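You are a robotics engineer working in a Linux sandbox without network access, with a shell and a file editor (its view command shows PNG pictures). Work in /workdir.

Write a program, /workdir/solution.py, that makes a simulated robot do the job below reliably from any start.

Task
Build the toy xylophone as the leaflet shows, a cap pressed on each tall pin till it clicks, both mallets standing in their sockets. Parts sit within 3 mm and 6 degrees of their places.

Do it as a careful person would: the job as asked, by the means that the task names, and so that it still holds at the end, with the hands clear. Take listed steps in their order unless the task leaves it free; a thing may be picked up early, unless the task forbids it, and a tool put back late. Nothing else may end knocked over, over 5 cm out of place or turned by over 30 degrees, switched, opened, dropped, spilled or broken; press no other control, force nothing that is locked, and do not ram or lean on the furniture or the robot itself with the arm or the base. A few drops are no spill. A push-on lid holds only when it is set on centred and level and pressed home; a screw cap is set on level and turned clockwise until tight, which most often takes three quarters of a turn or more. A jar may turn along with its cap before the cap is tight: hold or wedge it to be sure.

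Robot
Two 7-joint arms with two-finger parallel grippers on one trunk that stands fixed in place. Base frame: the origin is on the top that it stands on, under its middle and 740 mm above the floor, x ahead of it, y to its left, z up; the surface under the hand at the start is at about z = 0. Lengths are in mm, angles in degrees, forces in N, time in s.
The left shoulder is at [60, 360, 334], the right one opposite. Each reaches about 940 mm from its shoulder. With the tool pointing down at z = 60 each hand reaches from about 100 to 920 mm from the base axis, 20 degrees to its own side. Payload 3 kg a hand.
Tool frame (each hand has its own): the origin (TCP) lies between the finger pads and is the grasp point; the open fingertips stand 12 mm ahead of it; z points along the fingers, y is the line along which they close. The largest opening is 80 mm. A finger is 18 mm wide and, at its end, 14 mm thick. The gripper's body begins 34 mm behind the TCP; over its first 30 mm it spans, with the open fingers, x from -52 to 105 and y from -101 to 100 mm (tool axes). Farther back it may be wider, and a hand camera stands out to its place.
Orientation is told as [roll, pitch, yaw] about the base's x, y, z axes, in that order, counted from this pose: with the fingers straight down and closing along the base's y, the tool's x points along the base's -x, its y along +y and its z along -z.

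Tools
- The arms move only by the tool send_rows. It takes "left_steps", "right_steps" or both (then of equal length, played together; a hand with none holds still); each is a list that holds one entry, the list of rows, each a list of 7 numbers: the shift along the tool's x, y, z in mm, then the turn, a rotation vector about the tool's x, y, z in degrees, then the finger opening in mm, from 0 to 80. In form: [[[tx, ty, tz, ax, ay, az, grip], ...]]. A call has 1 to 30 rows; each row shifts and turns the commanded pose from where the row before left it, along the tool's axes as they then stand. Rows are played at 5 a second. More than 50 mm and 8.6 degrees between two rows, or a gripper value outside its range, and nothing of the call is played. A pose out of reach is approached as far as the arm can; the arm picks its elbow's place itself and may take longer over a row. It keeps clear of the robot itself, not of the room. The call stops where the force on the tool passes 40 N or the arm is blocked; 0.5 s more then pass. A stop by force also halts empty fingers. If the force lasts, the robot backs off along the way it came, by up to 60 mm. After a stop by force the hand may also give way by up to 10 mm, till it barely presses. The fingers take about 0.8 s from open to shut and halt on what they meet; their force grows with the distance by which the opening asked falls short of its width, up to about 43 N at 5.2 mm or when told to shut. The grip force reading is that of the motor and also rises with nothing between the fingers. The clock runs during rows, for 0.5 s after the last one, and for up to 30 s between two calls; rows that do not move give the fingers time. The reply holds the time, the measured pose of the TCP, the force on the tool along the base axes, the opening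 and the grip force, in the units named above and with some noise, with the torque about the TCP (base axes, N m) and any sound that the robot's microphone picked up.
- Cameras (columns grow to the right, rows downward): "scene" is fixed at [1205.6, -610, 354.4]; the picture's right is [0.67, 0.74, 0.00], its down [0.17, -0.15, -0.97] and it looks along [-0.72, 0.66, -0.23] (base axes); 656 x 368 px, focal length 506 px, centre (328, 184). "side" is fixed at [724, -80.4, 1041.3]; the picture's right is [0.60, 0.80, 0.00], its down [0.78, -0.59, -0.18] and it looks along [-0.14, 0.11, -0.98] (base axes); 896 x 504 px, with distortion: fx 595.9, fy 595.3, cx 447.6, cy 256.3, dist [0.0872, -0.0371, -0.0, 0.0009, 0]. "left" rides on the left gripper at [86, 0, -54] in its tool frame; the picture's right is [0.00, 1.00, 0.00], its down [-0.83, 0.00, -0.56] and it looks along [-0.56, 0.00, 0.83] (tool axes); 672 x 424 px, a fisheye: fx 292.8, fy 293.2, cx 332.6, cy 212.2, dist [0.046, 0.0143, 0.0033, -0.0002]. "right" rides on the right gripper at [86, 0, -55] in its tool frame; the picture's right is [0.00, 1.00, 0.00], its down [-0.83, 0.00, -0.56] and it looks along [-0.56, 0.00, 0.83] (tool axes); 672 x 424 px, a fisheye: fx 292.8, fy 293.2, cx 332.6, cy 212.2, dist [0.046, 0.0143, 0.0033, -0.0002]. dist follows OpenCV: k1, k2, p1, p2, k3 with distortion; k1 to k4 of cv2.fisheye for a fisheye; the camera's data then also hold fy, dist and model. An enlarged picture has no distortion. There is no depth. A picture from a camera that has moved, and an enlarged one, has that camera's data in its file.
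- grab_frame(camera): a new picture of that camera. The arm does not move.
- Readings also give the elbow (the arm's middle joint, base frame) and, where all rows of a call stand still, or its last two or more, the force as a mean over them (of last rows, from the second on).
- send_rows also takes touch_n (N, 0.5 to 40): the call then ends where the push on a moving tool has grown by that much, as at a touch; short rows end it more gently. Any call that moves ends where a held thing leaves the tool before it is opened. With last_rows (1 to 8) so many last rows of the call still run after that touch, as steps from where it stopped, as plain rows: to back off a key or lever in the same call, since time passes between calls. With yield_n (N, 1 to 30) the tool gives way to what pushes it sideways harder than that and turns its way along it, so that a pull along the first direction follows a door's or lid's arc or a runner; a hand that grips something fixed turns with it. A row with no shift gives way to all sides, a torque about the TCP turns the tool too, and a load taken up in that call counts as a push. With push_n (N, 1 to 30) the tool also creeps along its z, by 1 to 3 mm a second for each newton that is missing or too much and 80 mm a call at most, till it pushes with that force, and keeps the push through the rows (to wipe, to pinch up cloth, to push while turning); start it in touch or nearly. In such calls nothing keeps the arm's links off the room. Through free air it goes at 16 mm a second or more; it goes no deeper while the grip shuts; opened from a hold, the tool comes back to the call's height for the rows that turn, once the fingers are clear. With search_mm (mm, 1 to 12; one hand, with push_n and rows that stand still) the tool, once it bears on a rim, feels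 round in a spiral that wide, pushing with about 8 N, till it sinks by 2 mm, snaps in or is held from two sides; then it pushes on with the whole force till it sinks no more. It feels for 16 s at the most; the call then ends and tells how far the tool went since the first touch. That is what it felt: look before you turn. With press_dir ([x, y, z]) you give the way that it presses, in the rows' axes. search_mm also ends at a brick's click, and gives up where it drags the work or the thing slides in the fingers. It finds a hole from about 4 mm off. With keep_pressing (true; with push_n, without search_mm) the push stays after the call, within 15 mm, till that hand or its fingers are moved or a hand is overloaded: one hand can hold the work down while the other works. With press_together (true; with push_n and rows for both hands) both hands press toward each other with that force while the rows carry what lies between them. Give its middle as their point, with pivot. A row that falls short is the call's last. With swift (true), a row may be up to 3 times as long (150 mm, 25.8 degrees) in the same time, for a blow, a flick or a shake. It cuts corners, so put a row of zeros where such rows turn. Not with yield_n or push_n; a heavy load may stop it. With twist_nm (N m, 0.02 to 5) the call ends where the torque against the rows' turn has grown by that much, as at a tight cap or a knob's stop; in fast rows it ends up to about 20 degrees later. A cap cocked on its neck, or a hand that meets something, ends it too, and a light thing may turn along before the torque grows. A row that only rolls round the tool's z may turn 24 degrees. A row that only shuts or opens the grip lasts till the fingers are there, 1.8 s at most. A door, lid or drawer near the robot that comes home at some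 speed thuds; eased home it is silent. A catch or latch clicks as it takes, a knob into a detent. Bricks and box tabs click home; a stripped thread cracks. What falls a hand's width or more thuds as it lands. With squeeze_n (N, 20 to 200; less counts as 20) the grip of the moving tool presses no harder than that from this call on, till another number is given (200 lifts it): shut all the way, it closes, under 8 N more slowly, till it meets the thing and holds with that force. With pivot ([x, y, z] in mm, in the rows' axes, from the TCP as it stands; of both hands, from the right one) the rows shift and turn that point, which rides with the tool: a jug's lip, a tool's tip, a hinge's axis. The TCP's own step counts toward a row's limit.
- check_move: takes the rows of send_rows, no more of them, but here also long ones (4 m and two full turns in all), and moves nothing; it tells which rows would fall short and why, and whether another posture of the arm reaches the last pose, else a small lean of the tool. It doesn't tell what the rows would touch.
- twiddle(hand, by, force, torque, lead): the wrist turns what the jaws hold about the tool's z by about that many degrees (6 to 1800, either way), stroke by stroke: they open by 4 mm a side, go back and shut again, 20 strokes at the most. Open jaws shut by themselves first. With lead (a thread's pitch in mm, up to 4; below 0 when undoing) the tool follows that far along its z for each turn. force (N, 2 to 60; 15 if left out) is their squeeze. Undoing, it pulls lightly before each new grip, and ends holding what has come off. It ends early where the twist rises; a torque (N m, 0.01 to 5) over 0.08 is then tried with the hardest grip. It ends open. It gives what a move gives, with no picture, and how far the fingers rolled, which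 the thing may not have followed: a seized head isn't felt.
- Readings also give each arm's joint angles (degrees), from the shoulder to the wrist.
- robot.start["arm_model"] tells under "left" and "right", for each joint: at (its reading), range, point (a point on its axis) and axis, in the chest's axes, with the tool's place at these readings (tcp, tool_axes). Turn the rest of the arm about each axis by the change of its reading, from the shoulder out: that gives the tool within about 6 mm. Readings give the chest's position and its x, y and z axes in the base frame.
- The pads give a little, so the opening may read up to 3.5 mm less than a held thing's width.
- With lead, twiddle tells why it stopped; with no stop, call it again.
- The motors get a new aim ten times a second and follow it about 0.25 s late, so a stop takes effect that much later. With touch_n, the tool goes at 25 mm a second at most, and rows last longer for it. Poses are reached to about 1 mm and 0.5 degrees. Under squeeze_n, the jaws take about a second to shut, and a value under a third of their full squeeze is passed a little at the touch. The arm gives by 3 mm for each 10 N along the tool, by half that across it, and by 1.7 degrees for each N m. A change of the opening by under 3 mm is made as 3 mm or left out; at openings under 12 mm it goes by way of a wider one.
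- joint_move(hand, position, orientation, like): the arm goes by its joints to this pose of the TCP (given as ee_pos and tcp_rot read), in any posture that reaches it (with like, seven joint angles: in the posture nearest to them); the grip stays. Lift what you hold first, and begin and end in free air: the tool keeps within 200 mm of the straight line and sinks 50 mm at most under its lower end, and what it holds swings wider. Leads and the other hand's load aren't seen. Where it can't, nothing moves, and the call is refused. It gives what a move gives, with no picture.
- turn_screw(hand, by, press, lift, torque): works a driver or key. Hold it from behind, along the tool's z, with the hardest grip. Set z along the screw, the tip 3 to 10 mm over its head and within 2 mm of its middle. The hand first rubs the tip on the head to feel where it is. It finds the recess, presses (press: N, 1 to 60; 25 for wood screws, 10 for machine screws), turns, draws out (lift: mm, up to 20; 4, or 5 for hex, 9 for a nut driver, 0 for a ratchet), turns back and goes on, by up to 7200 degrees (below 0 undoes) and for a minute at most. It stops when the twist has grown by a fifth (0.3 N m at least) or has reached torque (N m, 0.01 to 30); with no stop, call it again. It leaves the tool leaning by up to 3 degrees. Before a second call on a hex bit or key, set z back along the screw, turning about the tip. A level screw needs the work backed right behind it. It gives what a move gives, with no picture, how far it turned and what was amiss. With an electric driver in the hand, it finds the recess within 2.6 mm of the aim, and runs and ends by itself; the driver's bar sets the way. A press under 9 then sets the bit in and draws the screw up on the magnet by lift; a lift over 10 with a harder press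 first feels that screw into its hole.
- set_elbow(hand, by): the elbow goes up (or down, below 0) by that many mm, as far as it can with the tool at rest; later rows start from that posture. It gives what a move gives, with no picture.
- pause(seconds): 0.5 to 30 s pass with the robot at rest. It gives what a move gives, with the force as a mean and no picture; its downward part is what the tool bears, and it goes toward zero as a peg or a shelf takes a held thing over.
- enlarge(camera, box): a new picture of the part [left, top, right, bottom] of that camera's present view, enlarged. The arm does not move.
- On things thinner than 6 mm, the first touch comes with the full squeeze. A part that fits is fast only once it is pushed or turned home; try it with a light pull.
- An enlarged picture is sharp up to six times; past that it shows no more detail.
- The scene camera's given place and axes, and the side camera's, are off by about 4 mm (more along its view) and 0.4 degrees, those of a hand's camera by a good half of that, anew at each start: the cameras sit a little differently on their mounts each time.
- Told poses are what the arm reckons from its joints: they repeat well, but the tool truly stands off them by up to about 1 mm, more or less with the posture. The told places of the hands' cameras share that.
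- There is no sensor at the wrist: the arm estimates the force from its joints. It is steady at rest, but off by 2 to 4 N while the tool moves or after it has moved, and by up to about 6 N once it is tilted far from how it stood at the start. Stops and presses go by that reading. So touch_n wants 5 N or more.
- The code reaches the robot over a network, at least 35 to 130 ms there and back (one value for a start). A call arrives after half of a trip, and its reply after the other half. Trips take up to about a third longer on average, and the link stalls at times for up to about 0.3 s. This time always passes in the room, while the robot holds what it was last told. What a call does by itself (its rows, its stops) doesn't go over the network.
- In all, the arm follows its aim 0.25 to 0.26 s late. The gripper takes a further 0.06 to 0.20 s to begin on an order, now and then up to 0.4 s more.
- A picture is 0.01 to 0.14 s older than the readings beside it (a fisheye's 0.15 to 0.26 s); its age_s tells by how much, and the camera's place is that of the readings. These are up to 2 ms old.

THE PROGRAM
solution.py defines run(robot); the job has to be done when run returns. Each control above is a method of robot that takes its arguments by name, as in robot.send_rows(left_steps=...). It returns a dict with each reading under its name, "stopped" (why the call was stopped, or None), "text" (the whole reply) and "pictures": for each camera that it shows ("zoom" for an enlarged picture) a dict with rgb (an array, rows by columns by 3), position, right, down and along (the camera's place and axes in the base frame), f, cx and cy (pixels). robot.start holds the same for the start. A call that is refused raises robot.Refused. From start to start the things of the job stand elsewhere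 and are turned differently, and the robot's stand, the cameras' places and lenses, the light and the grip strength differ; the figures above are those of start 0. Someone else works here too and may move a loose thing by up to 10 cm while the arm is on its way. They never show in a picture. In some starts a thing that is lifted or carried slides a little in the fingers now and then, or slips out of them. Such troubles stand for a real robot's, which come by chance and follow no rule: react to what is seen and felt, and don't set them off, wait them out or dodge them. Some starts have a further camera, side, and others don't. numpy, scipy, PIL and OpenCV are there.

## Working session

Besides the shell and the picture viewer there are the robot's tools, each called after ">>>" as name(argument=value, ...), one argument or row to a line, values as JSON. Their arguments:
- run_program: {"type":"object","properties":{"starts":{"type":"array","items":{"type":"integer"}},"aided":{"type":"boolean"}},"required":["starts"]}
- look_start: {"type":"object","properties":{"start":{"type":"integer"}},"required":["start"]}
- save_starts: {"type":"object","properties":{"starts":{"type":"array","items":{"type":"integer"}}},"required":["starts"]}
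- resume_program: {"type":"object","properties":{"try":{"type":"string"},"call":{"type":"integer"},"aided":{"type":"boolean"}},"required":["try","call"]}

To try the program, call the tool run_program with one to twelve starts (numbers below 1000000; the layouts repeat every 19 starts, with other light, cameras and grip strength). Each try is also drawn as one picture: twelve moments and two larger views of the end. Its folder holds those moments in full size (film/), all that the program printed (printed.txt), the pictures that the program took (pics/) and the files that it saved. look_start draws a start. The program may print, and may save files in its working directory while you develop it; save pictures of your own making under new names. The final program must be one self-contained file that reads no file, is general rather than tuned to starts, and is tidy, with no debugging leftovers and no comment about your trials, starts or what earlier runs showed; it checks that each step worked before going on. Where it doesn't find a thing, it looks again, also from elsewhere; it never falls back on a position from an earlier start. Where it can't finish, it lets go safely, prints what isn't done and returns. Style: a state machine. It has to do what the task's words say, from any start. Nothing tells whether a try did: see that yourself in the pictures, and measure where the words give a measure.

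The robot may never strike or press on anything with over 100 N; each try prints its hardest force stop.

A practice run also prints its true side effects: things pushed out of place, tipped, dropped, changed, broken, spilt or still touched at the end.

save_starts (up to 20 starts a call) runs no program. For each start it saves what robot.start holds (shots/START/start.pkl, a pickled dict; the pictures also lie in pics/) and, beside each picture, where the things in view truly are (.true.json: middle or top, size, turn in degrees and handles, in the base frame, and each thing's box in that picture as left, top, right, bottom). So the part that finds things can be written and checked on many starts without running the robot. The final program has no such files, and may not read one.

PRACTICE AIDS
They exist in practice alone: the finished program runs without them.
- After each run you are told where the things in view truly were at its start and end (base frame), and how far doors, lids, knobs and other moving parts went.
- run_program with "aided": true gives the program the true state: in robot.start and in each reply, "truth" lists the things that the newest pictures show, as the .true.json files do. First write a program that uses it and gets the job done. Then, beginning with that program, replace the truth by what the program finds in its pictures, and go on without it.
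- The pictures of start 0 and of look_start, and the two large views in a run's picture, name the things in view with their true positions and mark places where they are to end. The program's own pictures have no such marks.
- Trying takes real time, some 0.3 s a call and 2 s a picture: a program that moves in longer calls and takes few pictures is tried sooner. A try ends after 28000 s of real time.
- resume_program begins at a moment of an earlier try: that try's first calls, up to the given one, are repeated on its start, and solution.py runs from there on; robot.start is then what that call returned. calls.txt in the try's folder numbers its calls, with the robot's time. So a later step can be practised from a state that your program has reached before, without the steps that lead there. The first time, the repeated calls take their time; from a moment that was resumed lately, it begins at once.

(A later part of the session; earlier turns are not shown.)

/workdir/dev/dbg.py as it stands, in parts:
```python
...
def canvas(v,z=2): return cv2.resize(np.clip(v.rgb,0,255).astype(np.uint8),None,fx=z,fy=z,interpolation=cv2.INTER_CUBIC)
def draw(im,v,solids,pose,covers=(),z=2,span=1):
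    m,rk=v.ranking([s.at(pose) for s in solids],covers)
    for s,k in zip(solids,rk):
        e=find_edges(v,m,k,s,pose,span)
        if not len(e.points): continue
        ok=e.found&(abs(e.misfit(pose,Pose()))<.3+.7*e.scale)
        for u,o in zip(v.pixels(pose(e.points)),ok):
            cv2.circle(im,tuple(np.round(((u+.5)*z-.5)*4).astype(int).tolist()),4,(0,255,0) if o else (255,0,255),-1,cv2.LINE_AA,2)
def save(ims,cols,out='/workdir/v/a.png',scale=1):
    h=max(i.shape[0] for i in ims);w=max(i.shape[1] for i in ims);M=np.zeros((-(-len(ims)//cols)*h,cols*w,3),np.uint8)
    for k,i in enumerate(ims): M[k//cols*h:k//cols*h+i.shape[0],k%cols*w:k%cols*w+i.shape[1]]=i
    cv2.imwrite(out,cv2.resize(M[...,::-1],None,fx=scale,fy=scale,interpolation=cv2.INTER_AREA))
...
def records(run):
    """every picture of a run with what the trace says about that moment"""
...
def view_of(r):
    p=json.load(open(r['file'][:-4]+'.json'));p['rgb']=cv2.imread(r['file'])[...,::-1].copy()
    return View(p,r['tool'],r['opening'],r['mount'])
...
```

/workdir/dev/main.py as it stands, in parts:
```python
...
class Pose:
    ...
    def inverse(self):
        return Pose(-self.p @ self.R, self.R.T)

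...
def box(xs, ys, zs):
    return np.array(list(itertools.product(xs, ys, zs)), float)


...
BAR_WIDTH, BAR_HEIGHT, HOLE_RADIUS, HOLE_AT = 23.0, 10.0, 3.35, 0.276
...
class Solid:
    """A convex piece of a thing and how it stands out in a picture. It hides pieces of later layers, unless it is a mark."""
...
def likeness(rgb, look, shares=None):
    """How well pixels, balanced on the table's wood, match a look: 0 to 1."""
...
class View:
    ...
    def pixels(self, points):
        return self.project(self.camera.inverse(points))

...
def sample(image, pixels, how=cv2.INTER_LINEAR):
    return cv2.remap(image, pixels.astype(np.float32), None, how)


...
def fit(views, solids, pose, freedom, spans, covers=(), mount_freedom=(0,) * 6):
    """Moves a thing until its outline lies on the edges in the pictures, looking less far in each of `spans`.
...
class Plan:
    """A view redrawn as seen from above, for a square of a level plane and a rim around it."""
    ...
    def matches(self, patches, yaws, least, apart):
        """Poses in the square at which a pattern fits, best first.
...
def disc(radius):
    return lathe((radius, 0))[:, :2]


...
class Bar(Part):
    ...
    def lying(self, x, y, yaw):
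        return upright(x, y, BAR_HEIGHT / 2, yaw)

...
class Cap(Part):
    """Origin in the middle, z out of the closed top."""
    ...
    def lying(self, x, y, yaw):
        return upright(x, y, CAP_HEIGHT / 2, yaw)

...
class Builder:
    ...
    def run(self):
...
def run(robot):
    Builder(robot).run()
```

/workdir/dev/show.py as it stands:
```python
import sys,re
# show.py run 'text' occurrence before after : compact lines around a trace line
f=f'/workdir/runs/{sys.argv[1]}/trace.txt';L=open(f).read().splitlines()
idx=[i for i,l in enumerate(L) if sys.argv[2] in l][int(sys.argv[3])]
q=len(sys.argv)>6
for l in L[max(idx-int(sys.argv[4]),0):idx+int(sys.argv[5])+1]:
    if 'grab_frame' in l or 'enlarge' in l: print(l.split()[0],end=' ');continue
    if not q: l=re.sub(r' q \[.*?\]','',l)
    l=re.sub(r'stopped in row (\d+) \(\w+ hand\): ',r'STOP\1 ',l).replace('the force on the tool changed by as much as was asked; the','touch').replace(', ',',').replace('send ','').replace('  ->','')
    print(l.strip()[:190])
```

```bash
cd /workdir && python3 dev/show.py 018_start8 'did not close on the ball' 0 52 24 | cut -c1-170
```

```text
#705 set_ l 0 {'hand': 'left','by': 150} -> [380.8,618.9,450.8] [0.3,-0.1,29.7] w 42.0 F [0.3,-0.5,-0.7]
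#706 check right hand would fall short: row 28,29 (row 28: the arm would meet the robot's body; short by 22.0 mm and 0.0 degrees; no clear posture reaches the last pose f
#707 check right hand would fall short: row 26,27,28,29 (row 26: the arm would meet the other arm; short by 10.0 mm and 3.0 degrees; no clear posture reaches the last pos
#708 check right hand would fall short: row 27,28,29 (row 27: the arm would meet the robot's body; short by 4.0 mm and 1.0 degrees; no clear posture reaches the last pose
#710 r 30 [185.7,104.2,155.8] [-8.6,11.4,-171.7] w 49.6 F [-0.2,-0.7,-0.8]
#711 r 6 [64.5,186.6,104.2] [-0.1,16.8,-134.4] w 49.6 F [0.2,-1.5,0.1]
#712 set_ r 0 {'hand': 'right','by': 150} -> [64.7,186.4,104.4] [-0.1,16.8,-134.5] w 49.6 F [0.8,0.0,0.1]
way right cost 11.9 [64.7,185.3,17.7] y45.6 t16.6 open 24.0 grip [55.0,0.0,6.9] y-0.0 t20.0
STATE aim a mallet in socket 2 right t=782 cpu=63
#713 #714 check right hand would fall short: row 4,5 (row 4: the arm would meet the robot's body; short by 22.0 mm and 0.0 degrees; no clear posture reaches the last pose
#715 check right hand would fall short: row 3,5,6 (row 3: the arm would meet the other arm; short by 1.0 mm and 7.0 degrees; no clear posture reaches the last pose from h
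#716 check right hand would fall short: row 3,4,5 (row 3: the arm would meet the robot's body; short by 3.0 mm and 0.0 degrees; no clear posture reaches the last pose fro
#718 r 2 [65.9,185.5,102.7] [0.2,16.4,-133.9] w 49.6 F [0.6,-0.6,0.8]
#719 set_ r 0 {'hand': 'right','by': 150} -> [65.8,185.6,102.9] [0.2,16.4,-133.9] w 49.6 F [0.6,-0.6,0.8]
way right cost 9.2 [65.5,185.8,17.6] y45.8 t16.6 open 24.0 grip [55.0,0.0,6.9] y-0.0 t20.0
STATE grasp a mallet in socket 2 right t=785 cpu=64
#720 r 4 [65.2,186.2,45.6] [-0.5,16.5,-134.6] w 23.6 F [0.6,-0.4,0.3]
#721 fit grasp [26.5,146.4,14.0] y45.7 t3.4 d [-0.15,0.53,0.0] [0.0,0.0,-0.2] n186 s0.91 f0.99 b0.80
#722 r 2 [64.9,186.1,35.6] [-0.1,16.8,-134.5] w 23.6 F [1.2,-2.0,-1.3]
#723 r 2 [65.6,186.0,33.4] [0.1,16.5,-134.1] w 23.6 F [0.8,-1.9,-0.3]
#724 r 2 [64.9,186.1,31.4] [0.1,16.5,-134.1] w 23.6 F [0.1,-1.1,-0.7]
#725 r 5 {'touch_n': 7} -> [65.2,185.2,18.1] [-0.1,16.7,-134.5] w 23.6 F [0.2,-0.2,1.3]
#726 r 2 [65.2,185.2,18.1] [-0.1,16.8,-134.5] w 10.6 F [0.2,-0.4,1.4]
#727 r 3 [65.1,185.3,32.5] [-0.1,16.8,-134.5] w 10.6 F [0.8,-0.6,2.0]
#728 r 3 [65.4,184.7,87.5] [-0.1,16.7,-134.5] w 10.6 F [1.2,-1.3,-0.8]
STATE deliver a mallet in socket 2 right t=794 cpu=64
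STATE hand_over a mallet in socket 2 right t=794 cpu=64
#730 r 22 [519.6,-193.5,172.6] [0.3,-24.6,90.0] w 10.6 F [1.5,-1.0,-0.4]
#732 l 20 [523.0,-99.2,259.1] [-45.3,-0.2,0.3] w 50.0 F [2.0,-1.1,-1.8]
#733 l 2 [520.6,-98.4,256.4] [-45.2,0.2,-0.2] w 50.0 F [2.7,-2.0,-2.9]
#734 fit hand_over [520.9,-148.8,205.2] y-90.3 t44.8 d [-0.26,0.91,-0.99] [0.0,0.0,0.0] n50 s0.88 f1.00 b0.88
fit hand_over [520.0,-139.2,197.5] y-90.3 t44.8 d [-1.68,0.01,0.81] [0.0,0.0,0.0] n50 s0.14 f0.34 b0.15
fit hand_over [519.9,-160.8,214.0] y-90.3 t44.8 d [2.05,0.01,-0.3] [0.0,0.0,0.0] n51 s0.39 f0.31 b0.39
fit hand_over [520.7,-148.7,205.3] y-90.3 t44.8 d [13.51,0.74,-0.98] [0.0,0.0,0.0] n50 s0.80 f1.00 b0.80
fit hand_over [521.0,-149.0,205.0] y-90.3 t44.8 d [-14.04,1.07,-0.99] [0.0,0.0,0.0] n50 s0.92 f1.00 b0.92
fit hand_over [521.3,-149.3,204.9] y-91.9 t40.0 d [0.3,0.27,0.07] [0.0,-0.6,0.0] n41 s0.85 f1.00 b0.73
#735 l 5 [522.6,-129.0,221.8] [-49.5,0.7,-0.9] w 50.0 F [3.8,-2.5,-2.3]
#736 fit hand_over [521.6,-149.1,204.9] y-91.9 t40.0 d [-0.16,0.3,-0.1] [0.0,0.0,0.0] n50 s1.00 f1.00 b1.00
fit hand_over [521.4,-139.0,197.9] y-91.9 t40.0 d [-3.38,0.02,2.03] [0.0,0.0,0.0] n52 s0.13 f0.35 b0.14
fit hand_over [521.2,-159.0,209.3] y-91.9 t40.0 d [4.61,-0.01,-4.39] [0.0,0.0,0.0] n50 s0.22 f0.38 b0.22
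fit hand_over [521.3,-143.2,214.3] y-91.9 t40.0 d [3.24,-0.25,3.31] [0.0,0.0,0.0] n51 s0.37 f0.37 b0.38
fit hand_over [521.2,-159.2,196.8] y-91.9 t40.0 d [-1.21,0.2,0.26] [0.0,0.0,0.0] n49 s0.24 f0.41 b0.25
fit hand_over [521.5,-149.1,204.9] y-92.6 t39.6 d [-0.01,-0.06,0.03] [-0.0,-1.0,0.0] n61 s0.70 f1.00 b0.64
#737 l 4 [524.1,-141.4,213.0] [-52.2,0.9,-1.6] w 50.2 F [-0.7,15.3,8.9]
#738 l 2 [524.0,-144.8,211.0] [-51.4,1.0,-1.3] w 50.4 F [0.3,22.4,18.8]
#739 l 2 [523.0,-147.6,207.6] [-49.1,1.3,-1.2] w 0.0 F [5.1,14.5,14.0]
#740 l 2 [522.8,-148.5,201.4] [-49.4,1.7,-1.1] w 49.0 F [5.5,10.4,2.4]
#741 l 3 [521.2,-101.3,245.4] [-48.9,1.6,-1.5] w 49.6 F [1.2,-0.9,-2.0]
TROUBLE the fingers did not close on the ball
STATE recover a mallet in socket 2 right t=813 cpu=64
#743 l 21 [380.9,621.1,449.7] [-0.2,0.0,30.1] w 49.6 F [1.0,0.3,-0.4]
STATE deliver a mallet in socket 2 right t=818 cpu=64
STATE hand_over a mallet in socket 2 right t=818 cpu=64
#745 r 2 [519.6,-191.7,169.6] [-1.4,-29.8,91.6] w 10.6 F [2.2,-0.2,1.4]
#747 l 20 [518.1,-98.7,255.1] [-45.0,0.3,-0.1] w 49.6 F [3.2,-1.9,-2.6]
#748 fit hand_over [519.9,-144.3,208.2] y-90.2 t44.8 d [-5.91,0.14,-2.7] [0.0,0.0,0.0] n48 s0.25 f0.17 b0.24
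fit hand_over [519.6,-148.7,193.3] y-90.2 t44.8 d [7.7,-0.16,3.85] [0.0,0.0,0.0] n51 s0.14 f0.00 b0.13
fit hand_over [519.6,-162.3,210.7] y-90.2 t44.8 d [5.12,-0.1,-2.22] [0.0,0.0,0.0] n51 s0.27 f0.35 b0.26
fit hand_over [519.7,-141.4,209.6] y-90.2 t44.8 d [5.0,-0.1,-3.78] [0.0,0.0,0.0] n49 s0.20 f0.12 b0.20
fit hand_over [519.4,-168.7,195.4] y-90.2 t44.8 d [6.39,-0.27,5.43] [0.0,0.0,0.0] n49 s0.33 f0.41 b0.33
fit hand_over [519.4,-168.7,195.4] y-89.4 t55.1 d [0.0,0.0,0.0] [0.0,0.0,0.0] n59 s0.00 f0.00 b0.00
TROUBLE the mallet's ball is not seen
STATE recover a mallet in socket 2 right t=824 cpu=64
#750 l 20 [379.3,619.4,450.1] [0.1,0.0,30.2] w 49.6 F [2.0,-1.7,0.4]
STATE deliver a mallet in socket 2 right t=828 cpu=64
STATE hand_over a mallet in socket 2 right t=828 cpu=65
#752 r 2 [520.5,-191.5,167.9] [-1.5,-30.3,92.1] w 10.6 F [1.2,-0.9,-0.4]
#753 set_ r 0 {'hand': 'right','by': 150} -> [520.4,-191.1,167.9] [-1.5,-30.3,92.1] w 10.6 F [1.1,-0.2,-2.4]
#755 l 20 [519.2,-99.4,256.2] [-44.8,-0.3,-0.1] w 49.6 F [3.4,-1.0,-1.1]
#756 fit hand_over [520.3,-144.8,209.5] y-89.7 t45.3 d [-7.54,0.19,-0.41] [0.0,0.0,0.0] n49 s0.24 f0.18 b0.24
fit hand_over [519.9,-148.6,192.6] y-89.7 t45.3 d [7.09,-0.17,4.38] [0.0,0.0,0.0] n51 s0.12 f0.00 b0.12
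```

```bash
cd /workdir/dev && cat > t14.py <<'E'
from dbg import *
R=[r for r in records('018_start8') if r['state']=='hand_over']
ims=[]
for r in R[:6]:
    im=canvas(view_of(r),1);cv2.putText(im,str(r['call']),(20,30),0,.8,(255,255,0),2);ims.append(im)
save(ims,3,scale=.6)
E
python3 t14.py
```

```text
(no output)
```

View /workdir/v/a.png

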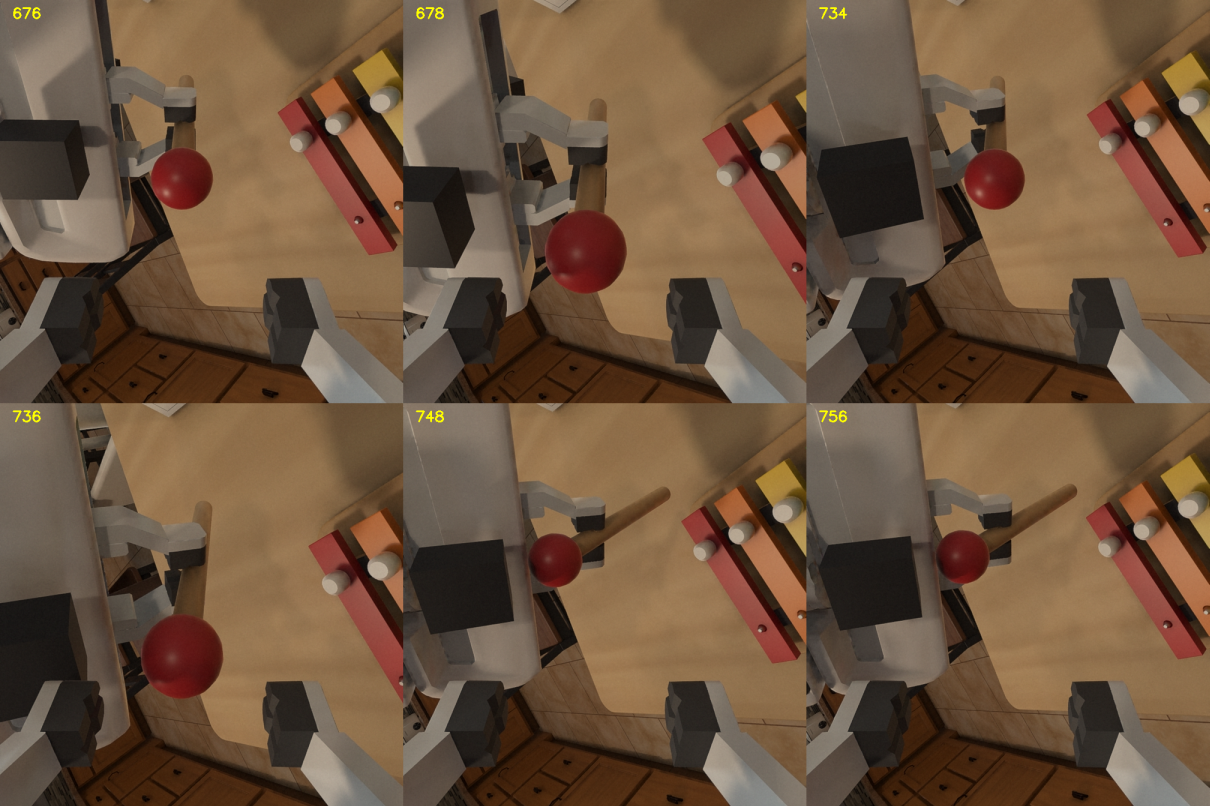

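```bash
cd /workdir && python3 dev/show.py 018_start18 'no hand gets' 0 50 1 | sed 's/hand would fall short: //; s/the arm would meet//' | cut -c1-150 | tail -50; grep -n "STATE survey" -A0 runs/018_start18/trace.txt;  grep "leaflet" runs/018_start18/trace.txt | head -1 | cut -c1-700
```

```text
#631 check right row 25,26,27,28,29 (row 25:  the robot's body; short by 38.0 mm and 10.0 degrees; no clear posture reaches the last pose from here)
#632 check right row 25,26,27,28,29 (row 25:  the other arm; short by 36.0 mm and 9.0 degrees; no clear posture reaches the last pose from here)
#633 check right row 24,25,26,27,28 (row 24:  the other arm; short by 4.0 mm and 0.0 degrees; no clear posture reaches the last pose from here; it do
#634 check right row 26,27,28,29 (row 26:  the other arm; short by 14.0 mm and 4.0 degrees; no clear posture reaches the last pose from here; it does
#635 check right row 25,26,27,28,29 (row 25:  the other arm; short by 38.0 mm and 10.0 degrees; no clear posture reaches the last pose from here)
#636 check right row 25,26,27,28 (row 25:  the robot's body; short by 27.0 mm and 2.0 degrees; no clear posture reaches the last pose from here; it d
#637 check right row 24,25 (row 24:  the other arm; short by 39.0 mm and 3.0 degrees; no clear posture reaches the last pose from here)
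#638 check right row 24,25 (row 24:  the other arm; short by 36.0 mm and 3.0 degrees; no clear posture reaches the last pose from here)
#639 check right row 24,25,26,27,28 (row 24:  the other arm; short by 16.0 mm and 1.0 degrees; no clear posture reaches the last pose from here)
#640 check right row 27,28,29 (row 27:  the robot's body; short by 29.0 mm and 8.0 degrees; no clear posture reaches the last pose from here; it does
#641 check right row 24,25,26,27,28 (row 24:  the other arm; short by 22.0 mm and 2.0 degrees; no clear posture reaches the last pose from here)
#642 check right row 23,24,25 (row 23:  the other arm; short by 7.0 mm and 1.0 degrees; no clear posture reaches the last pose from here)
#643 check right row 23,24,25 (row 23:  the other arm; short by 12.0 mm and 1.0 degrees; no clear posture reaches the last pose from here)
#644 check right row 25,26,27,28 (row 25:  the robot's body; short by 38.0 mm and 3.0 degrees; no clear posture reaches the last pose from here)
#645 check right row 23,24 (row 23:  the other arm; short by 26.0 mm and 2.0 degrees; no clear posture reaches the last pose from here)
#646 check right row 24,25,26,27,28 (row 24:  the other arm; short by 30.0 mm and 2.0 degrees; no clear posture reaches the last pose from here)
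#647 check right row 23,24,25 (row 23:  the other arm; short by 13.0 mm and 1.0 degrees; no clear posture reaches the last pose from here)
#648 check right row 25,26,27,28,29 (row 25:  the other arm; short by 9.0 mm and 3.0 degrees; no clear posture reaches the last pose from here)
#649 check right row 24,25,26,27,28 (row 24:  the robot's body; short by 4.0 mm and 0.0 degrees; no clear posture reaches the last pose from here)
#650 check right row 23,24,25,27,28 (row 23:  the other arm; short by 13.0 mm and 1.0 degrees; no clear posture reaches the last pose from here)
#651 check right row 22,23,24 (row 22:  the other arm; short by 5.0 mm and 0.0 degrees; no clear posture reaches the last pose from here)
#652 check right row 25,26,27,28,29 (row 25:  the other arm; short by 30.0 mm and 8.0 degrees; no clear posture reaches the last pose from here)
#653 check right row 23,24,25,26,27,28 (row 23:  the other arm; short by 14.0 mm and 1.0 degrees; no clear posture reaches the last pose from here)
#654 check right row 24,25,26,27,28,29 (row 24:  the other arm; short by 5.0 mm and 1.0 degrees; no clear posture reaches the last pose from here)
#655 check right row 24,25,26,27,28 (row 24:  the robot's body; short by 11.0 mm and 1.0 degrees; no clear posture reaches the last pose from here)
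#656 check right row 23,24,25,26,27,28 (row 23:  the other arm; short by 4.0 mm and 0.0 degrees; no clear posture reaches the last pose from here)
#657 check right row 24,25,26,27,28 (row 24:  the other arm; short by 38.0 mm and 3.0 degrees; no clear posture reaches the last pose from here)
#658 check right row 23,24,25,27,28 (row 23:  the other arm; short by 10.0 mm and 1.0 degrees; no clear posture reaches the last pose from here)
#659 check right row 25,26,27,28,29 (row 25:  the other arm; short by 21.0 mm and 5.0 degrees; no clear posture reaches the last pose from here)
#660 check right row 23,24,25,26,27,28 (row 23:  the other arm; short by 14.0 mm and 1.0 degrees; no clear posture reaches the last pose from here)
#661 check right row 23,24,25 (row 23:  the other arm; short by 13.0 mm and 1.0 degrees; no clear posture reaches the last pose from here)
#662 check right row 25,26,27,28,29 (row 25:  the other arm; short by 36.0 mm and 10.0 degrees; no clear posture reaches the last pose from here)
#663 check right row 22,23,24 (row 22:  the other arm; short by 10.0 mm and 1.0 degrees; no clear posture reaches the last pose from here)
#664 check right row 25,26,27,28,29 (row 25:  the other arm; short by 36.0 mm and 10.0 degrees; no clear posture reaches the last pose from here)
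#665 check right row 24,25,26,27,28 (row 24:  the robot's body; short by 21.0 mm and 2.0 degrees; no clear posture reaches the last pose from here)
#666 check right row 26,27,28,29 (row 26:  the other arm; short by 29.0 mm and 8.0 degrees; no clear posture reaches the last pose from here)
#667 check right row 23,24,25,26,27,28 (row 23:  the other arm; short by 10.0 mm and 1.0 degrees; no clear posture reaches the last pose from here)
#668 check right row 25,26,27,28,29 (row 25:  the robot's body; short by 45.0 mm and 12.0 degrees; no clear posture reaches the last pose from here)
#669 check right row 24,25,26,27,28,29 (row 24:  the other arm; short by 10.0 mm and 1.0 degrees; no clear posture reaches the last pose from here)
#670 check right row 25,26,27,28,29 (row 25:  the other arm; short by 27.0 mm and 7.0 degrees; no clear posture reaches the last pose from here)
#671 check right row 24,25,26,27,28,29 (row 24:  the other arm; short by 17.0 mm and 1.0 degrees; no clear posture reaches the last pose from here)
#672 check right row 24,25,26,27,28,29 (row 24:  the other arm; short by 5.0 mm and 1.0 degrees; no clear posture reaches the last pose from here)
#673 check right row 24,25,26,27,28,29 (row 24:  the other arm; short by 8.0 mm and 1.0 degrees; no clear posture reaches the last pose from here)
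#674 check right row 25,26,27,28,29 (row 25:  the other arm; short by 36.0 mm and 10.0 degrees; no clear posture reaches the last pose from here)
#675 check right row 25,26,27,28,29 (row 25:  the other arm; short by 29.0 mm and 2.0 degrees; no clear posture reaches the last pose from here)
#676 check right row 25,26,27,28,29 (row 25:  the other arm; short by 12.0 mm and 3.0 degrees; no clear posture reaches the last pose from here)
#677 check right row 24,25,26,27,28,29 (row 24:  the other arm; short by 19.0 mm and 2.0 degrees; no clear posture reaches the last pose from here)
#678 check right row 25,26,27,28,29 (row 25:  the robot's body; short by 49.0 mm and 13.0 degrees; no clear posture reaches the last pose from here)
TROUBLE no hand gets at the mallet
STATE recover a mallet in socket 2 right t=677 cpu=59
1:STATE survey  left t=0 cpu=1
    frame [511.5, -41.9, 0.0] y-173.4 t0.0 leaflet [333.5, -255.2, 0.0] y39.8 t0.0 [('red bar', [148.0, 139.0]), ('orange bar', [177.0, 111.0]), ('yellow bar', [212.0, 90.0]), ('green bar', [240.0, 61.0]), ('teal bar', [223.0, 353.0]), ('blue bar', [234.0, 292.0]), ('purple bar', [258.0, 249.0]), ('pink bar', [270.0, 204.0]), ('cap', [330.0, 256.0]), ('cap', [336.0, 195.0]), ('cap', [301.0, 158.0]), ('cap', [385.0, 111.0]), ('cap', [417.0, 191.0]), ('cap', [342.0, 86.0]), ('cap', [269.0, 18.0]), ('cap', [352.0, 151.0]), ('mallet', [70.0, 196.0])]
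```

View /workdir/runs/018_start18/film.png

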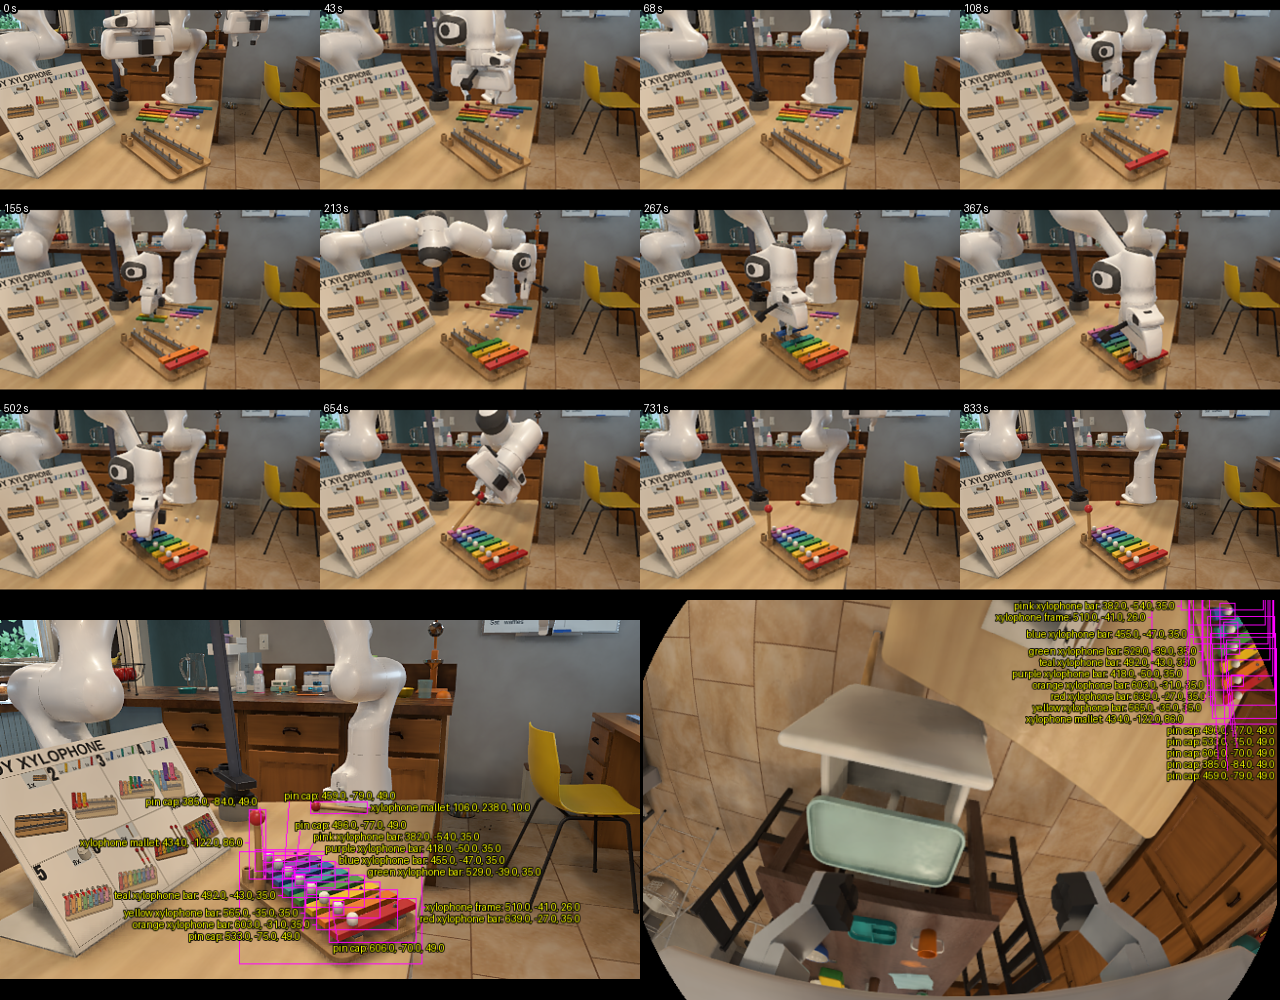

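```bash
cd /workdir && python3 dev/show.py 018_start11 'cap is not where' 0 6 16 | cut -c1-170; grep -A1 "STATE calibrate" runs/018_start11/trace.txt | head -0; grep "leaflet" runs/018_start11/trace.txt | head -1 | cut -c1-700; python3 dev/show.py 018_start11 'not between' 0 12 1 | cut -c1-170;  python3 dev/show.py 018_start11 'finger touched' 0 12 1 | cut -c1-170; python3 dev/show.py 018_start15 'finger touched' 0 12 1 | cut -c1-170; python3 dev/show.py 018_start9 'not between' 0 12 1 | cut -c1-170
```

```text
fit offsets [658.9,-178.4,37.5] y99.7 t3.4 d [-0.45,-0.66,-0.42] [-0.0,0.6,-0.6] n140 s0.93 f0.89 b0.82
STATE choose the pink bar on its pins right t=344 cpu=39
#319 r 5 [639.9,-43.9,100.6] [0.0,0.2,104.8] w 50.2 F [1.8,-2.3,0.5]
way right cost 0.5 [640.0,-44.5,15.5] y-75.0 t0.0 open 28.0 grip [0.0,0.0,8.0] y-75.0 t0.0
STATE aim a cap on the red bar's tall pin right t=349 cpu=42
#320 TROUBLE the cap is not where it was
STATE recover a cap on the red bar's tall pin right t=349 cpu=42
#321 STATE choose a cap on the red bar's tall pin right t=349 cpu=42
#323 r 2 [653.6,-12.9,100.0] [0.0,0.2,105.3] w 50.2 F [-1.2,-2.1,1.5]
way right cost 0.2 [653.6,-13.2,15.5] y-75.0 t0.0 open 28.0 grip [0.0,0.0,8.0] y-75.0 t0.0
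STATE aim a cap on the red bar's tall pin right t=353 cpu=45
#324 TROUBLE the cap is not where it was
STATE recover a cap on the red bar's tall pin right t=353 cpu=45
#325 STATE choose a cap on the red bar's tall pin right t=353 cpu=45
#327 r 3 [645.0,34.3,101.1] [0.0,-0.3,105.0] w 50.2 F [-0.4,-1.1,2.0]
way right cost 0.3 [645.4,35.0,15.5] y-75.0 t0.0 open 28.0 grip [0.0,0.0,8.0] y-75.0 t0.0
STATE aim a cap on the red bar's tall pin right t=356 cpu=47
#328 TROUBLE the cap is not where it was
    frame [533.2, -199.5, 0.0] y9.9 t0.0 leaflet [321.8, -77.4, 0.0] y3.5 t0.0 [('red bar', [451.0, 140.0]), ('orange bar', [452.0, 100.0]), ('yellow bar', [461.0, 60.0]), ('green bar', [456.0, 15.0]), ('teal bar', [658.0, 220.0]), ('blue bar', [606.0, 180.0]), ('purple bar', [605.0, 140.0]), ('pink bar', [586.0, 100.0]), ('cap', [405.0, -23.0]), ('cap', [677.0, 93.0]), ('cap', [559.0, 39.0]), ('cap', [654.0, -12.0]), ('cap', [645.0, 36.0]), ('cap', [603.0, 62.0]), ('cap', [640.0, -45.0]), ('mallet', [392.0, 179.0])]
way left cost 6.1 [450.5,101.5,15.0] y180.0 t0.0 open 30.0 grip [0.0,0.0,10.0] y180.0 t0.0
STATE aim the orange bar on its pins left t=96 cpu=17
#75 #77 l 2 [450.8,101.9,100.3] [0.1,-0.2,-0.1] w 50.2 F [-2.3,-0.4,0.2]
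way left cost 4.5 [450.7,101.8,15.0] y179.9 t0.0 open 30.0 grip [0.0,0.0,10.0] y180.0 t0.0
STATE grasp the orange bar on its pins left t=99 cpu=18
#78 l 4 [450.2,101.0,42.5] [0.2,0.1,-0.1] w 30.0 F [-1.8,2.0,-1.0]
#79 fit grasp [445.4,99.0,5.0] y-0.1 t0.0 d [-5.31,-0.74,0.0] [0.0,0.0,0.0] n207 s0.17 f0.42 b0.17
#80 l 3 [450.2,101.2,57.5] [0.2,0.1,0.0] w 30.0 F [-1.0,2.8,-2.0]
#81 l 3 [450.8,101.2,99.3] [0.2,0.1,-0.1] w 30.0 F [-1.3,0.5,-2.4]
#82 TROUBLE the orange bar is not between the fingers
STATE recover the orange bar on its pins left t=102 cpu=19
#208 l 3 [628.8,180.3,100.8] [0.3,-10.2,180.0] w 50.2 F [-3.4,1.1,-1.7]
way left cost 4.8 [629.2,180.3,15.7] y0.1 t10.0 open 35.0 grip [25.0,0.0,10.7] y-0.0 t10.0
STATE grasp the blue bar on its pins left t=231 cpu=33
#209 l 4 [629.5,179.6,43.5] [-0.1,-10.0,-180.0] w 35.1 F [-0.5,-0.5,-2.3]
#210 fit grasp [603.8,179.7,5.0] y-0.0 t0.0 d [-0.49,-0.48,0.0] [0.0,0.0,-0.2] n168 s1.00 f0.98 b1.00
#211 l 2 [629.2,180.2,34.1] [-0.1,-9.9,180.0] w 35.1 F [-0.7,0.1,-2.1]
#212 l 2 [628.6,179.5,31.3] [-0.1,-9.9,180.0] w 35.1 F [-1.1,0.2,-2.6]
#213 l 2 [628.4,179.3,29.8] [-0.1,-9.9,-180.0] w 35.1 F [-1.5,0.5,-2.2]
#214 l 2 [629.1,180.1,29.5] [0.3,-10.3,179.9] w 35.1 F [-1.7,0.4,-2.3]
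#215 l 2 [628.5,179.6,29.7] [-0.1,-9.9,-180.0] w 35.1 F [-1.6,0.5,-2.6]
#216 l 5 {'touch_n': 7} -> [628.6,179.9,23.7] [0.0,-9.9,180.0] w 35.1 F [-2.1,1.1,-1.4] STOP5 touch commanded pose now li
TROUBLE a finger touched something beside the blue bar
STATE recover the blue bar on its pins left t=239 cpu=33
STATE aim the red bar on its pins left t=65 cpu=13
#46 #48 l 2 [449.8,141.9,99.7] [0.1,-0.2,-0.3] w 50.0 F [-0.3,-0.3,1.0]
way left cost 4.3 [450.0,142.1,15.0] y179.8 t0.0 open 30.0 grip [0.0,0.0,10.0] y180.0 t0.0
STATE grasp the red bar on its pins left t=68 cpu=15
#49 l 4 [450.1,142.7,42.9] [0.1,-0.1,-0.2] w 30.1 F [-1.1,0.8,0.6]
#50 fit grasp [450.0,141.4,5.0] y-0.1 t0.0 d [-0.05,1.32,0.0] [0.0,0.0,0.1] n215 s1.00 f1.00 b1.00
#51 l 2 [449.8,143.1,33.1] [0.1,-0.1,-0.3] w 30.1 F [-0.2,0.4,-0.3]
#52 l 2 [450.2,143.4,30.3] [-0.2,0.4,0.3] w 30.1 F [-0.3,-1.5,-0.9]
#53 l 2 [449.9,143.3,29.5] [0.1,-0.1,-0.3] w 30.1 F [-0.5,0.4,1.2]
#54 l 5 {'touch_n': 7} -> [450.1,143.5,22.3] [0.1,-0.1,-0.2] w 30.1 F [-1.7,1.7,0.9] STOP4 touch commanded pose now li
TROUBLE a finger touched something beside the red bar
STATE recover the red bar on its pins left t=74 cpu=15
way right cost 0.5 [404.8,90.0,15.5] y-75.0 t0.0 open 28.0 grip [0.0,0.0,8.0] y-75.0 t0.0
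STATE aim a cap on the orange bar's tall pin right t=356 cpu=36
#322 #324 r 2 [405.3,89.6,100.8] [-0.4,0.0,104.9] w 50.3 F [0.6,0.0,-1.4]
way right cost 0.2 [405.8,89.4,15.5] y-75.0 t0.0 open 28.0 grip [0.0,0.0,8.0] y-75.0 t0.0
STATE grasp a cap on the orange bar's tall pin right t=357 cpu=37
#325 r 4 [405.3,89.4,44.0] [0.0,0.2,104.9] w 28.2 F [-0.6,-0.2,-1.9]
#326 fit grasp [406.1,88.6,7.5] y0.0 t0.0 d [0.35,-0.86,0.0] [0.0,0.0,0.0] n38 s0.21 f0.00 b0.22
#327 r 3 [405.9,89.0,58.3] [0.0,0.2,104.9] w 28.2 F [1.1,1.5,-2.2]
#328 r 3 [405.3,89.0,100.4] [0.0,0.2,104.9] w 28.2 F [-1.1,-0.1,-2.1]
#329 TROUBLE the cap is not between the fingers
STATE recover a cap on the orange bar's tall pin right t=361 cpu=37
```

```bash
cd /workdir/dev && cat > t14.py <<'E'
from dbg import *
ims=[]
for run,calls in(('018_start11',(320,324,209,210,79)),('018_start15',(50,)),('018_start9',(326,))):
  for r in records(run):
    if r['call'] in calls:
      v=view_of(r);im=canvas(v,1);cv2.putText(im,run[9:]+' '+str(r['call']),(20,30),0,.8,(255,255,0),2);ims.append(im)
      if r['call'] in(320,324):
        c=(640,-44.5) if r['call']==320 else (653.6,-13)
        plan=Plan(v,c,130,85,BAR_HEIGHT,2.0)
        ring=[disc(22),disc(15)]
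        for p in plan.matches([("white",[disc(7)],1.0),("grey",ring,-1.5),("wood",ring,.3)],[0],0.2,15):
            f=fit([v],Cap.solids,Cap().lying(*p.p[:2],0),(9,9,0,0,0,0),(4,2,1));print(r['call'],p.p.round(),f.pose.p.round(),f.length,round(f.support,2),round(f.fill,2))
        u=v.pixels(np.array([[*c,13]]));print(sample(v.rgb,u[None]),likeness(sample(v.rgb,u[None]),'white'))
save(ims,2)
E
python3 t14.py
```

```text
320 [653. -12.  10.] [654. -13.   8.] 36 0.61 0.69
320 [601.  64.  10.] [602.  61.   8.] 38 0.95 0.5
320 [639. -46.  10.] [640. -46.   8.] 36 0.58 0.53
320 [595.  22.  10.] [596.  20.   8.] 39 0.92 0.54
320 [643.  36.  10.] [642.  38.   8.] 39 0.49 0.51
320 [765.  28.  10.] [763.  28.   8.] 39 0.18 0.0
320 [751.  44.  10.] [751.  44.   8.] 39 0.0 0.0
320 [755.  18.  10.] [757.  22.   8.] 39 0.23 0.0
320 [609. -52.  10.] [609. -52.   8.] 36 0.0 0.0
320 [769.  14.  10.] [765.  13.   8.] 39 0.26 0.0
320 [755. -60.  10.] [753. -61.   8.] 36 0.17 0.0
320 [757.   4.  10.] [755.  -2.   8.] 40 0.2 0.0
320 [767. -52.  10.] [763. -52.   8.] 36 0.19 0.0
320 [755. -76.  10.] [754. -76.   8.] 36 0.14 0.0
320 [755. -44.  10.] [753. -44.   8.] 36 0.17 0.0
320 [747.  30.  10.] [747.  30.   8.] 39 0.0 0.0
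[[[175.48883 161.99916 144.55447]]] [[0.9773621]]
324 [595.  22.  10.] [594.  20.   8.] 41 0.54 0.66
324 [639. -46.  10.] [637. -46.   8.] 36 0.47 0.75
324 [653. -12.  10.] [653. -10.   8.] 36 0.39 0.67
324 [645.  36.  10.] [646.  34.   8.] 38 0.68 0.5
324 [601.  64.  10.] [603.  61.   8.] 39 0.92 0.49
324 [561.  32.  10.] [559.  37.   8.] 21 0.95 0.33
324 [675.  90.  10.] [677.  93.   8.] 20 1.0 0.7
324 [603.  10.  10.] [600.  14.   8.] 38 0.55 0.39
324 [761.  70.  10.] [761.  70.   8.] 39 0.0 0.0
324 [777.  52.  10.] [775.  47.   8.] 39 0.33 0.0
324 [757. -30.  10.] [755. -33.   8.] 36 0.17 0.0
324 [757.  46.  10.] [754.  47.   8.] 39 0.26 0.0
324 [769.  38.  10.] [772.  45.   8.] 39 0.23 0.0
324 [755.  32.  10.] [755.  32.   8.] 40 0.0 0.0
324 [765. -50.  10.] [762. -52.   8.] 36 0.11 0.0
324 [775.  66.  10.] [775.  67.   8.] 39 0.18 0.0
[[[177.06848 162.68103 145.27734]]] [[0.97582895]]
```

View /workdir/v/a.png

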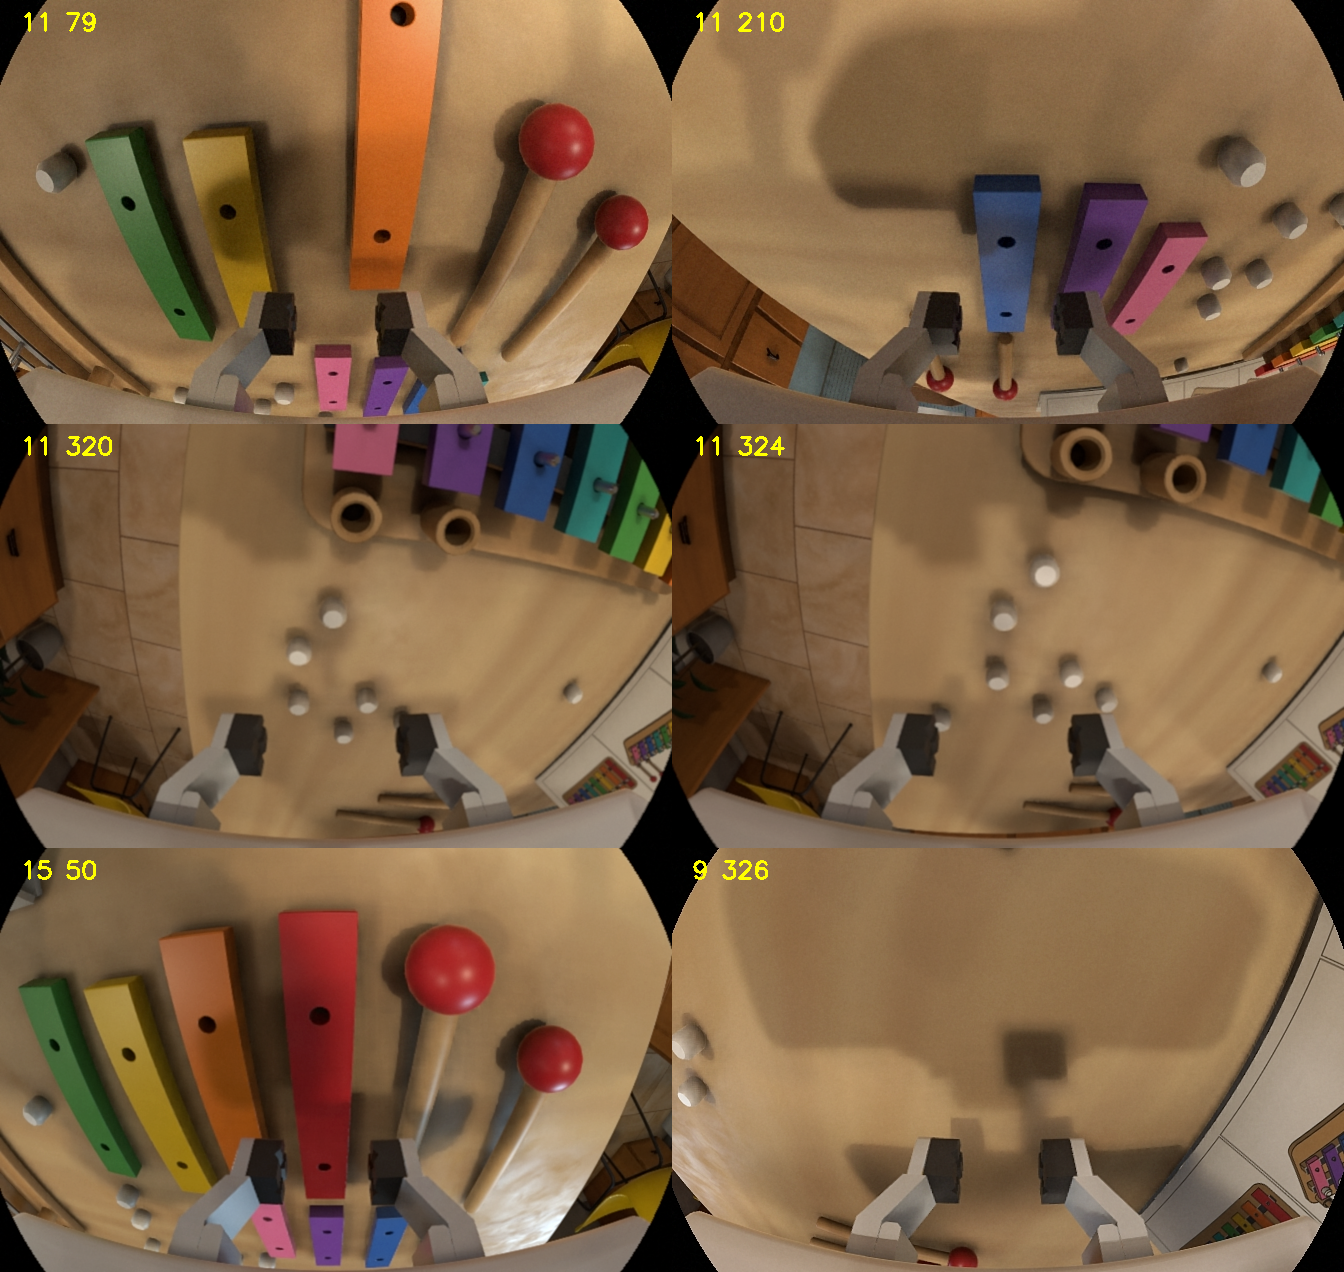

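```bash
cd /workdir/dev && cat > t15.py <<'E'
from dbg import *
def pads(op): return [Solid(box((-9,9),(s*op/2,s*(op/2+14.2)),(-6,12)),'hole') for s in(-1,1)]
ims=[]
for run in sys.argv[1:]:
    R=records(run)
    for arm in('left','right'):
        held=[];fing=[]
        for r in R:
            if r['arm']!=arm: continue
            if r['state']=='deliver' and r['fits']:
                held.append(r['tool'].inverse(np.array(r['fits'][0][1]))[1])
            if r['state']=='calibrate' and len(fing)<4:
                r=dict(r,mount=[q for q in R if q['arm']==arm][-1]['mount']);v=view_of(r);v.clear[:]=1
                f=fit([v],pads(r['opening']),r['tool'],(1,3,1,0,0,0),(3,1.5,1));d=r['tool'].inverse@f.pose;fing.append((d.p[1],f.support))
                if len(ims)<2: im=canvas(v,3);draw(im,v,pads(r['opening']),f.pose,z=3);ims.append(im[700:1200,450:1550])
        print(run[4:],arm,'held',len(held),np.round(np.mean(held),2) if held else '',np.round(np.std(held),2) if held else '','fingers',np.round(fing,2).tolist())
save(ims,1)
E
python3 t15.py 018_start{0,1,7,8,9,10,11,13,14,15,16,18} 2>&1 | grep -v Warn
```

```text
start0 left held 0   fingers [[0.41, 0.43], [0.37, 0.44], [0.43, 0.44], [0.68, 0.35]]
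start0 right held 0   fingers [[0.1, 0.31], [-0.41, 0.38], [-0.53, 0.3], [-0.55, 0.3]]
start1 left held 0   fingers [[0.35, 0.42], [0.98, 0.42], [0.89, 0.45], [0.43, 0.36]]
start1 right held 0   fingers [[-0.21, 0.44], [-0.13, 0.39], [0.35, 0.39], [0.54, 0.38]]
start7 left held 0   fingers [[0.4, 0.47], [-0.1, 0.47], [-0.21, 0.48], [0.01, 0.44]]
start7 right held 0   fingers [[0.65, 0.32], [0.07, 0.37], [0.52, 0.4], [0.0, 0.32]]
start8 left held 0   fingers [[0.57, 0.48], [0.21, 0.42], [0.63, 0.41], [0.24, 0.39]]
start8 right held 0   fingers [[0.11, 0.28], [0.26, 0.34], [0.15, 0.37], [0.05, 0.36]]
start9 left held 0   fingers [[-0.3, 0.45], [0.03, 0.42], [-0.14, 0.38], [0.4, 0.39]]
start9 right held 0   fingers [[0.42, 0.43], [-0.22, 0.32], [-0.07, 0.37], [-0.03, 0.41]]
start10 left held 0   fingers [[0.33, 0.43], [0.49, 0.4], [0.42, 0.41], [-0.21, 0.34]]
start10 right held 0   fingers [[-0.57, 0.38], [-0.28, 0.31], [0.17, 0.32], [0.38, 0.35]]
start11 left held 0   fingers [[-0.0, 0.46], [0.04, 0.47], [-0.04, 0.53], [-0.26, 0.42]]
start11 right held 0   fingers [[0.28, 0.37], [-0.27, 0.34], [-0.26, 0.35], [-0.34, 0.48]]
start13 left held 0   fingers [[-0.08, 0.44], [0.55, 0.38], [0.35, 0.44], [0.05, 0.37]]
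start13 right held 0   fingers [[0.09, 0.37], [-0.49, 0.3], [-0.21, 0.26], [0.38, 0.34]]
start14 left held 0   fingers [[-0.15, 0.45], [0.21, 0.43], [-0.12, 0.42], [-0.66, 0.34]]
start14 right held 0   fingers [[0.23, 0.27], [0.4, 0.28], [0.1, 0.29], [0.47, 0.36]]
start15 left held 0   fingers [[-0.36, 0.37], [0.2, 0.42], [0.41, 0.46], [0.47, 0.36]]
start15 right held 0   fingers [[0.57, 0.33], [0.27, 0.4], [0.1, 0.37], [0.38, 0.3]]
start16 left held 0   fingers [[-0.38, 0.56], [-0.65, 0.46], [-0.22, 0.46], [0.33, 0.45]]
start16 right held 0   fingers [[0.59, 0.41], [0.26, 0.41], [-0.29, 0.41], [-0.14, 0.42]]
start18 left held 0   fingers [[0.34, 0.39], [-0.07, 0.37], [-0.17, 0.34], [0.15, 0.37]]
start18 right held 0   fingers [[0.07, 0.35], [0.05, 0.34], [0.07, 0.52], [0.15, 0.39]]
```

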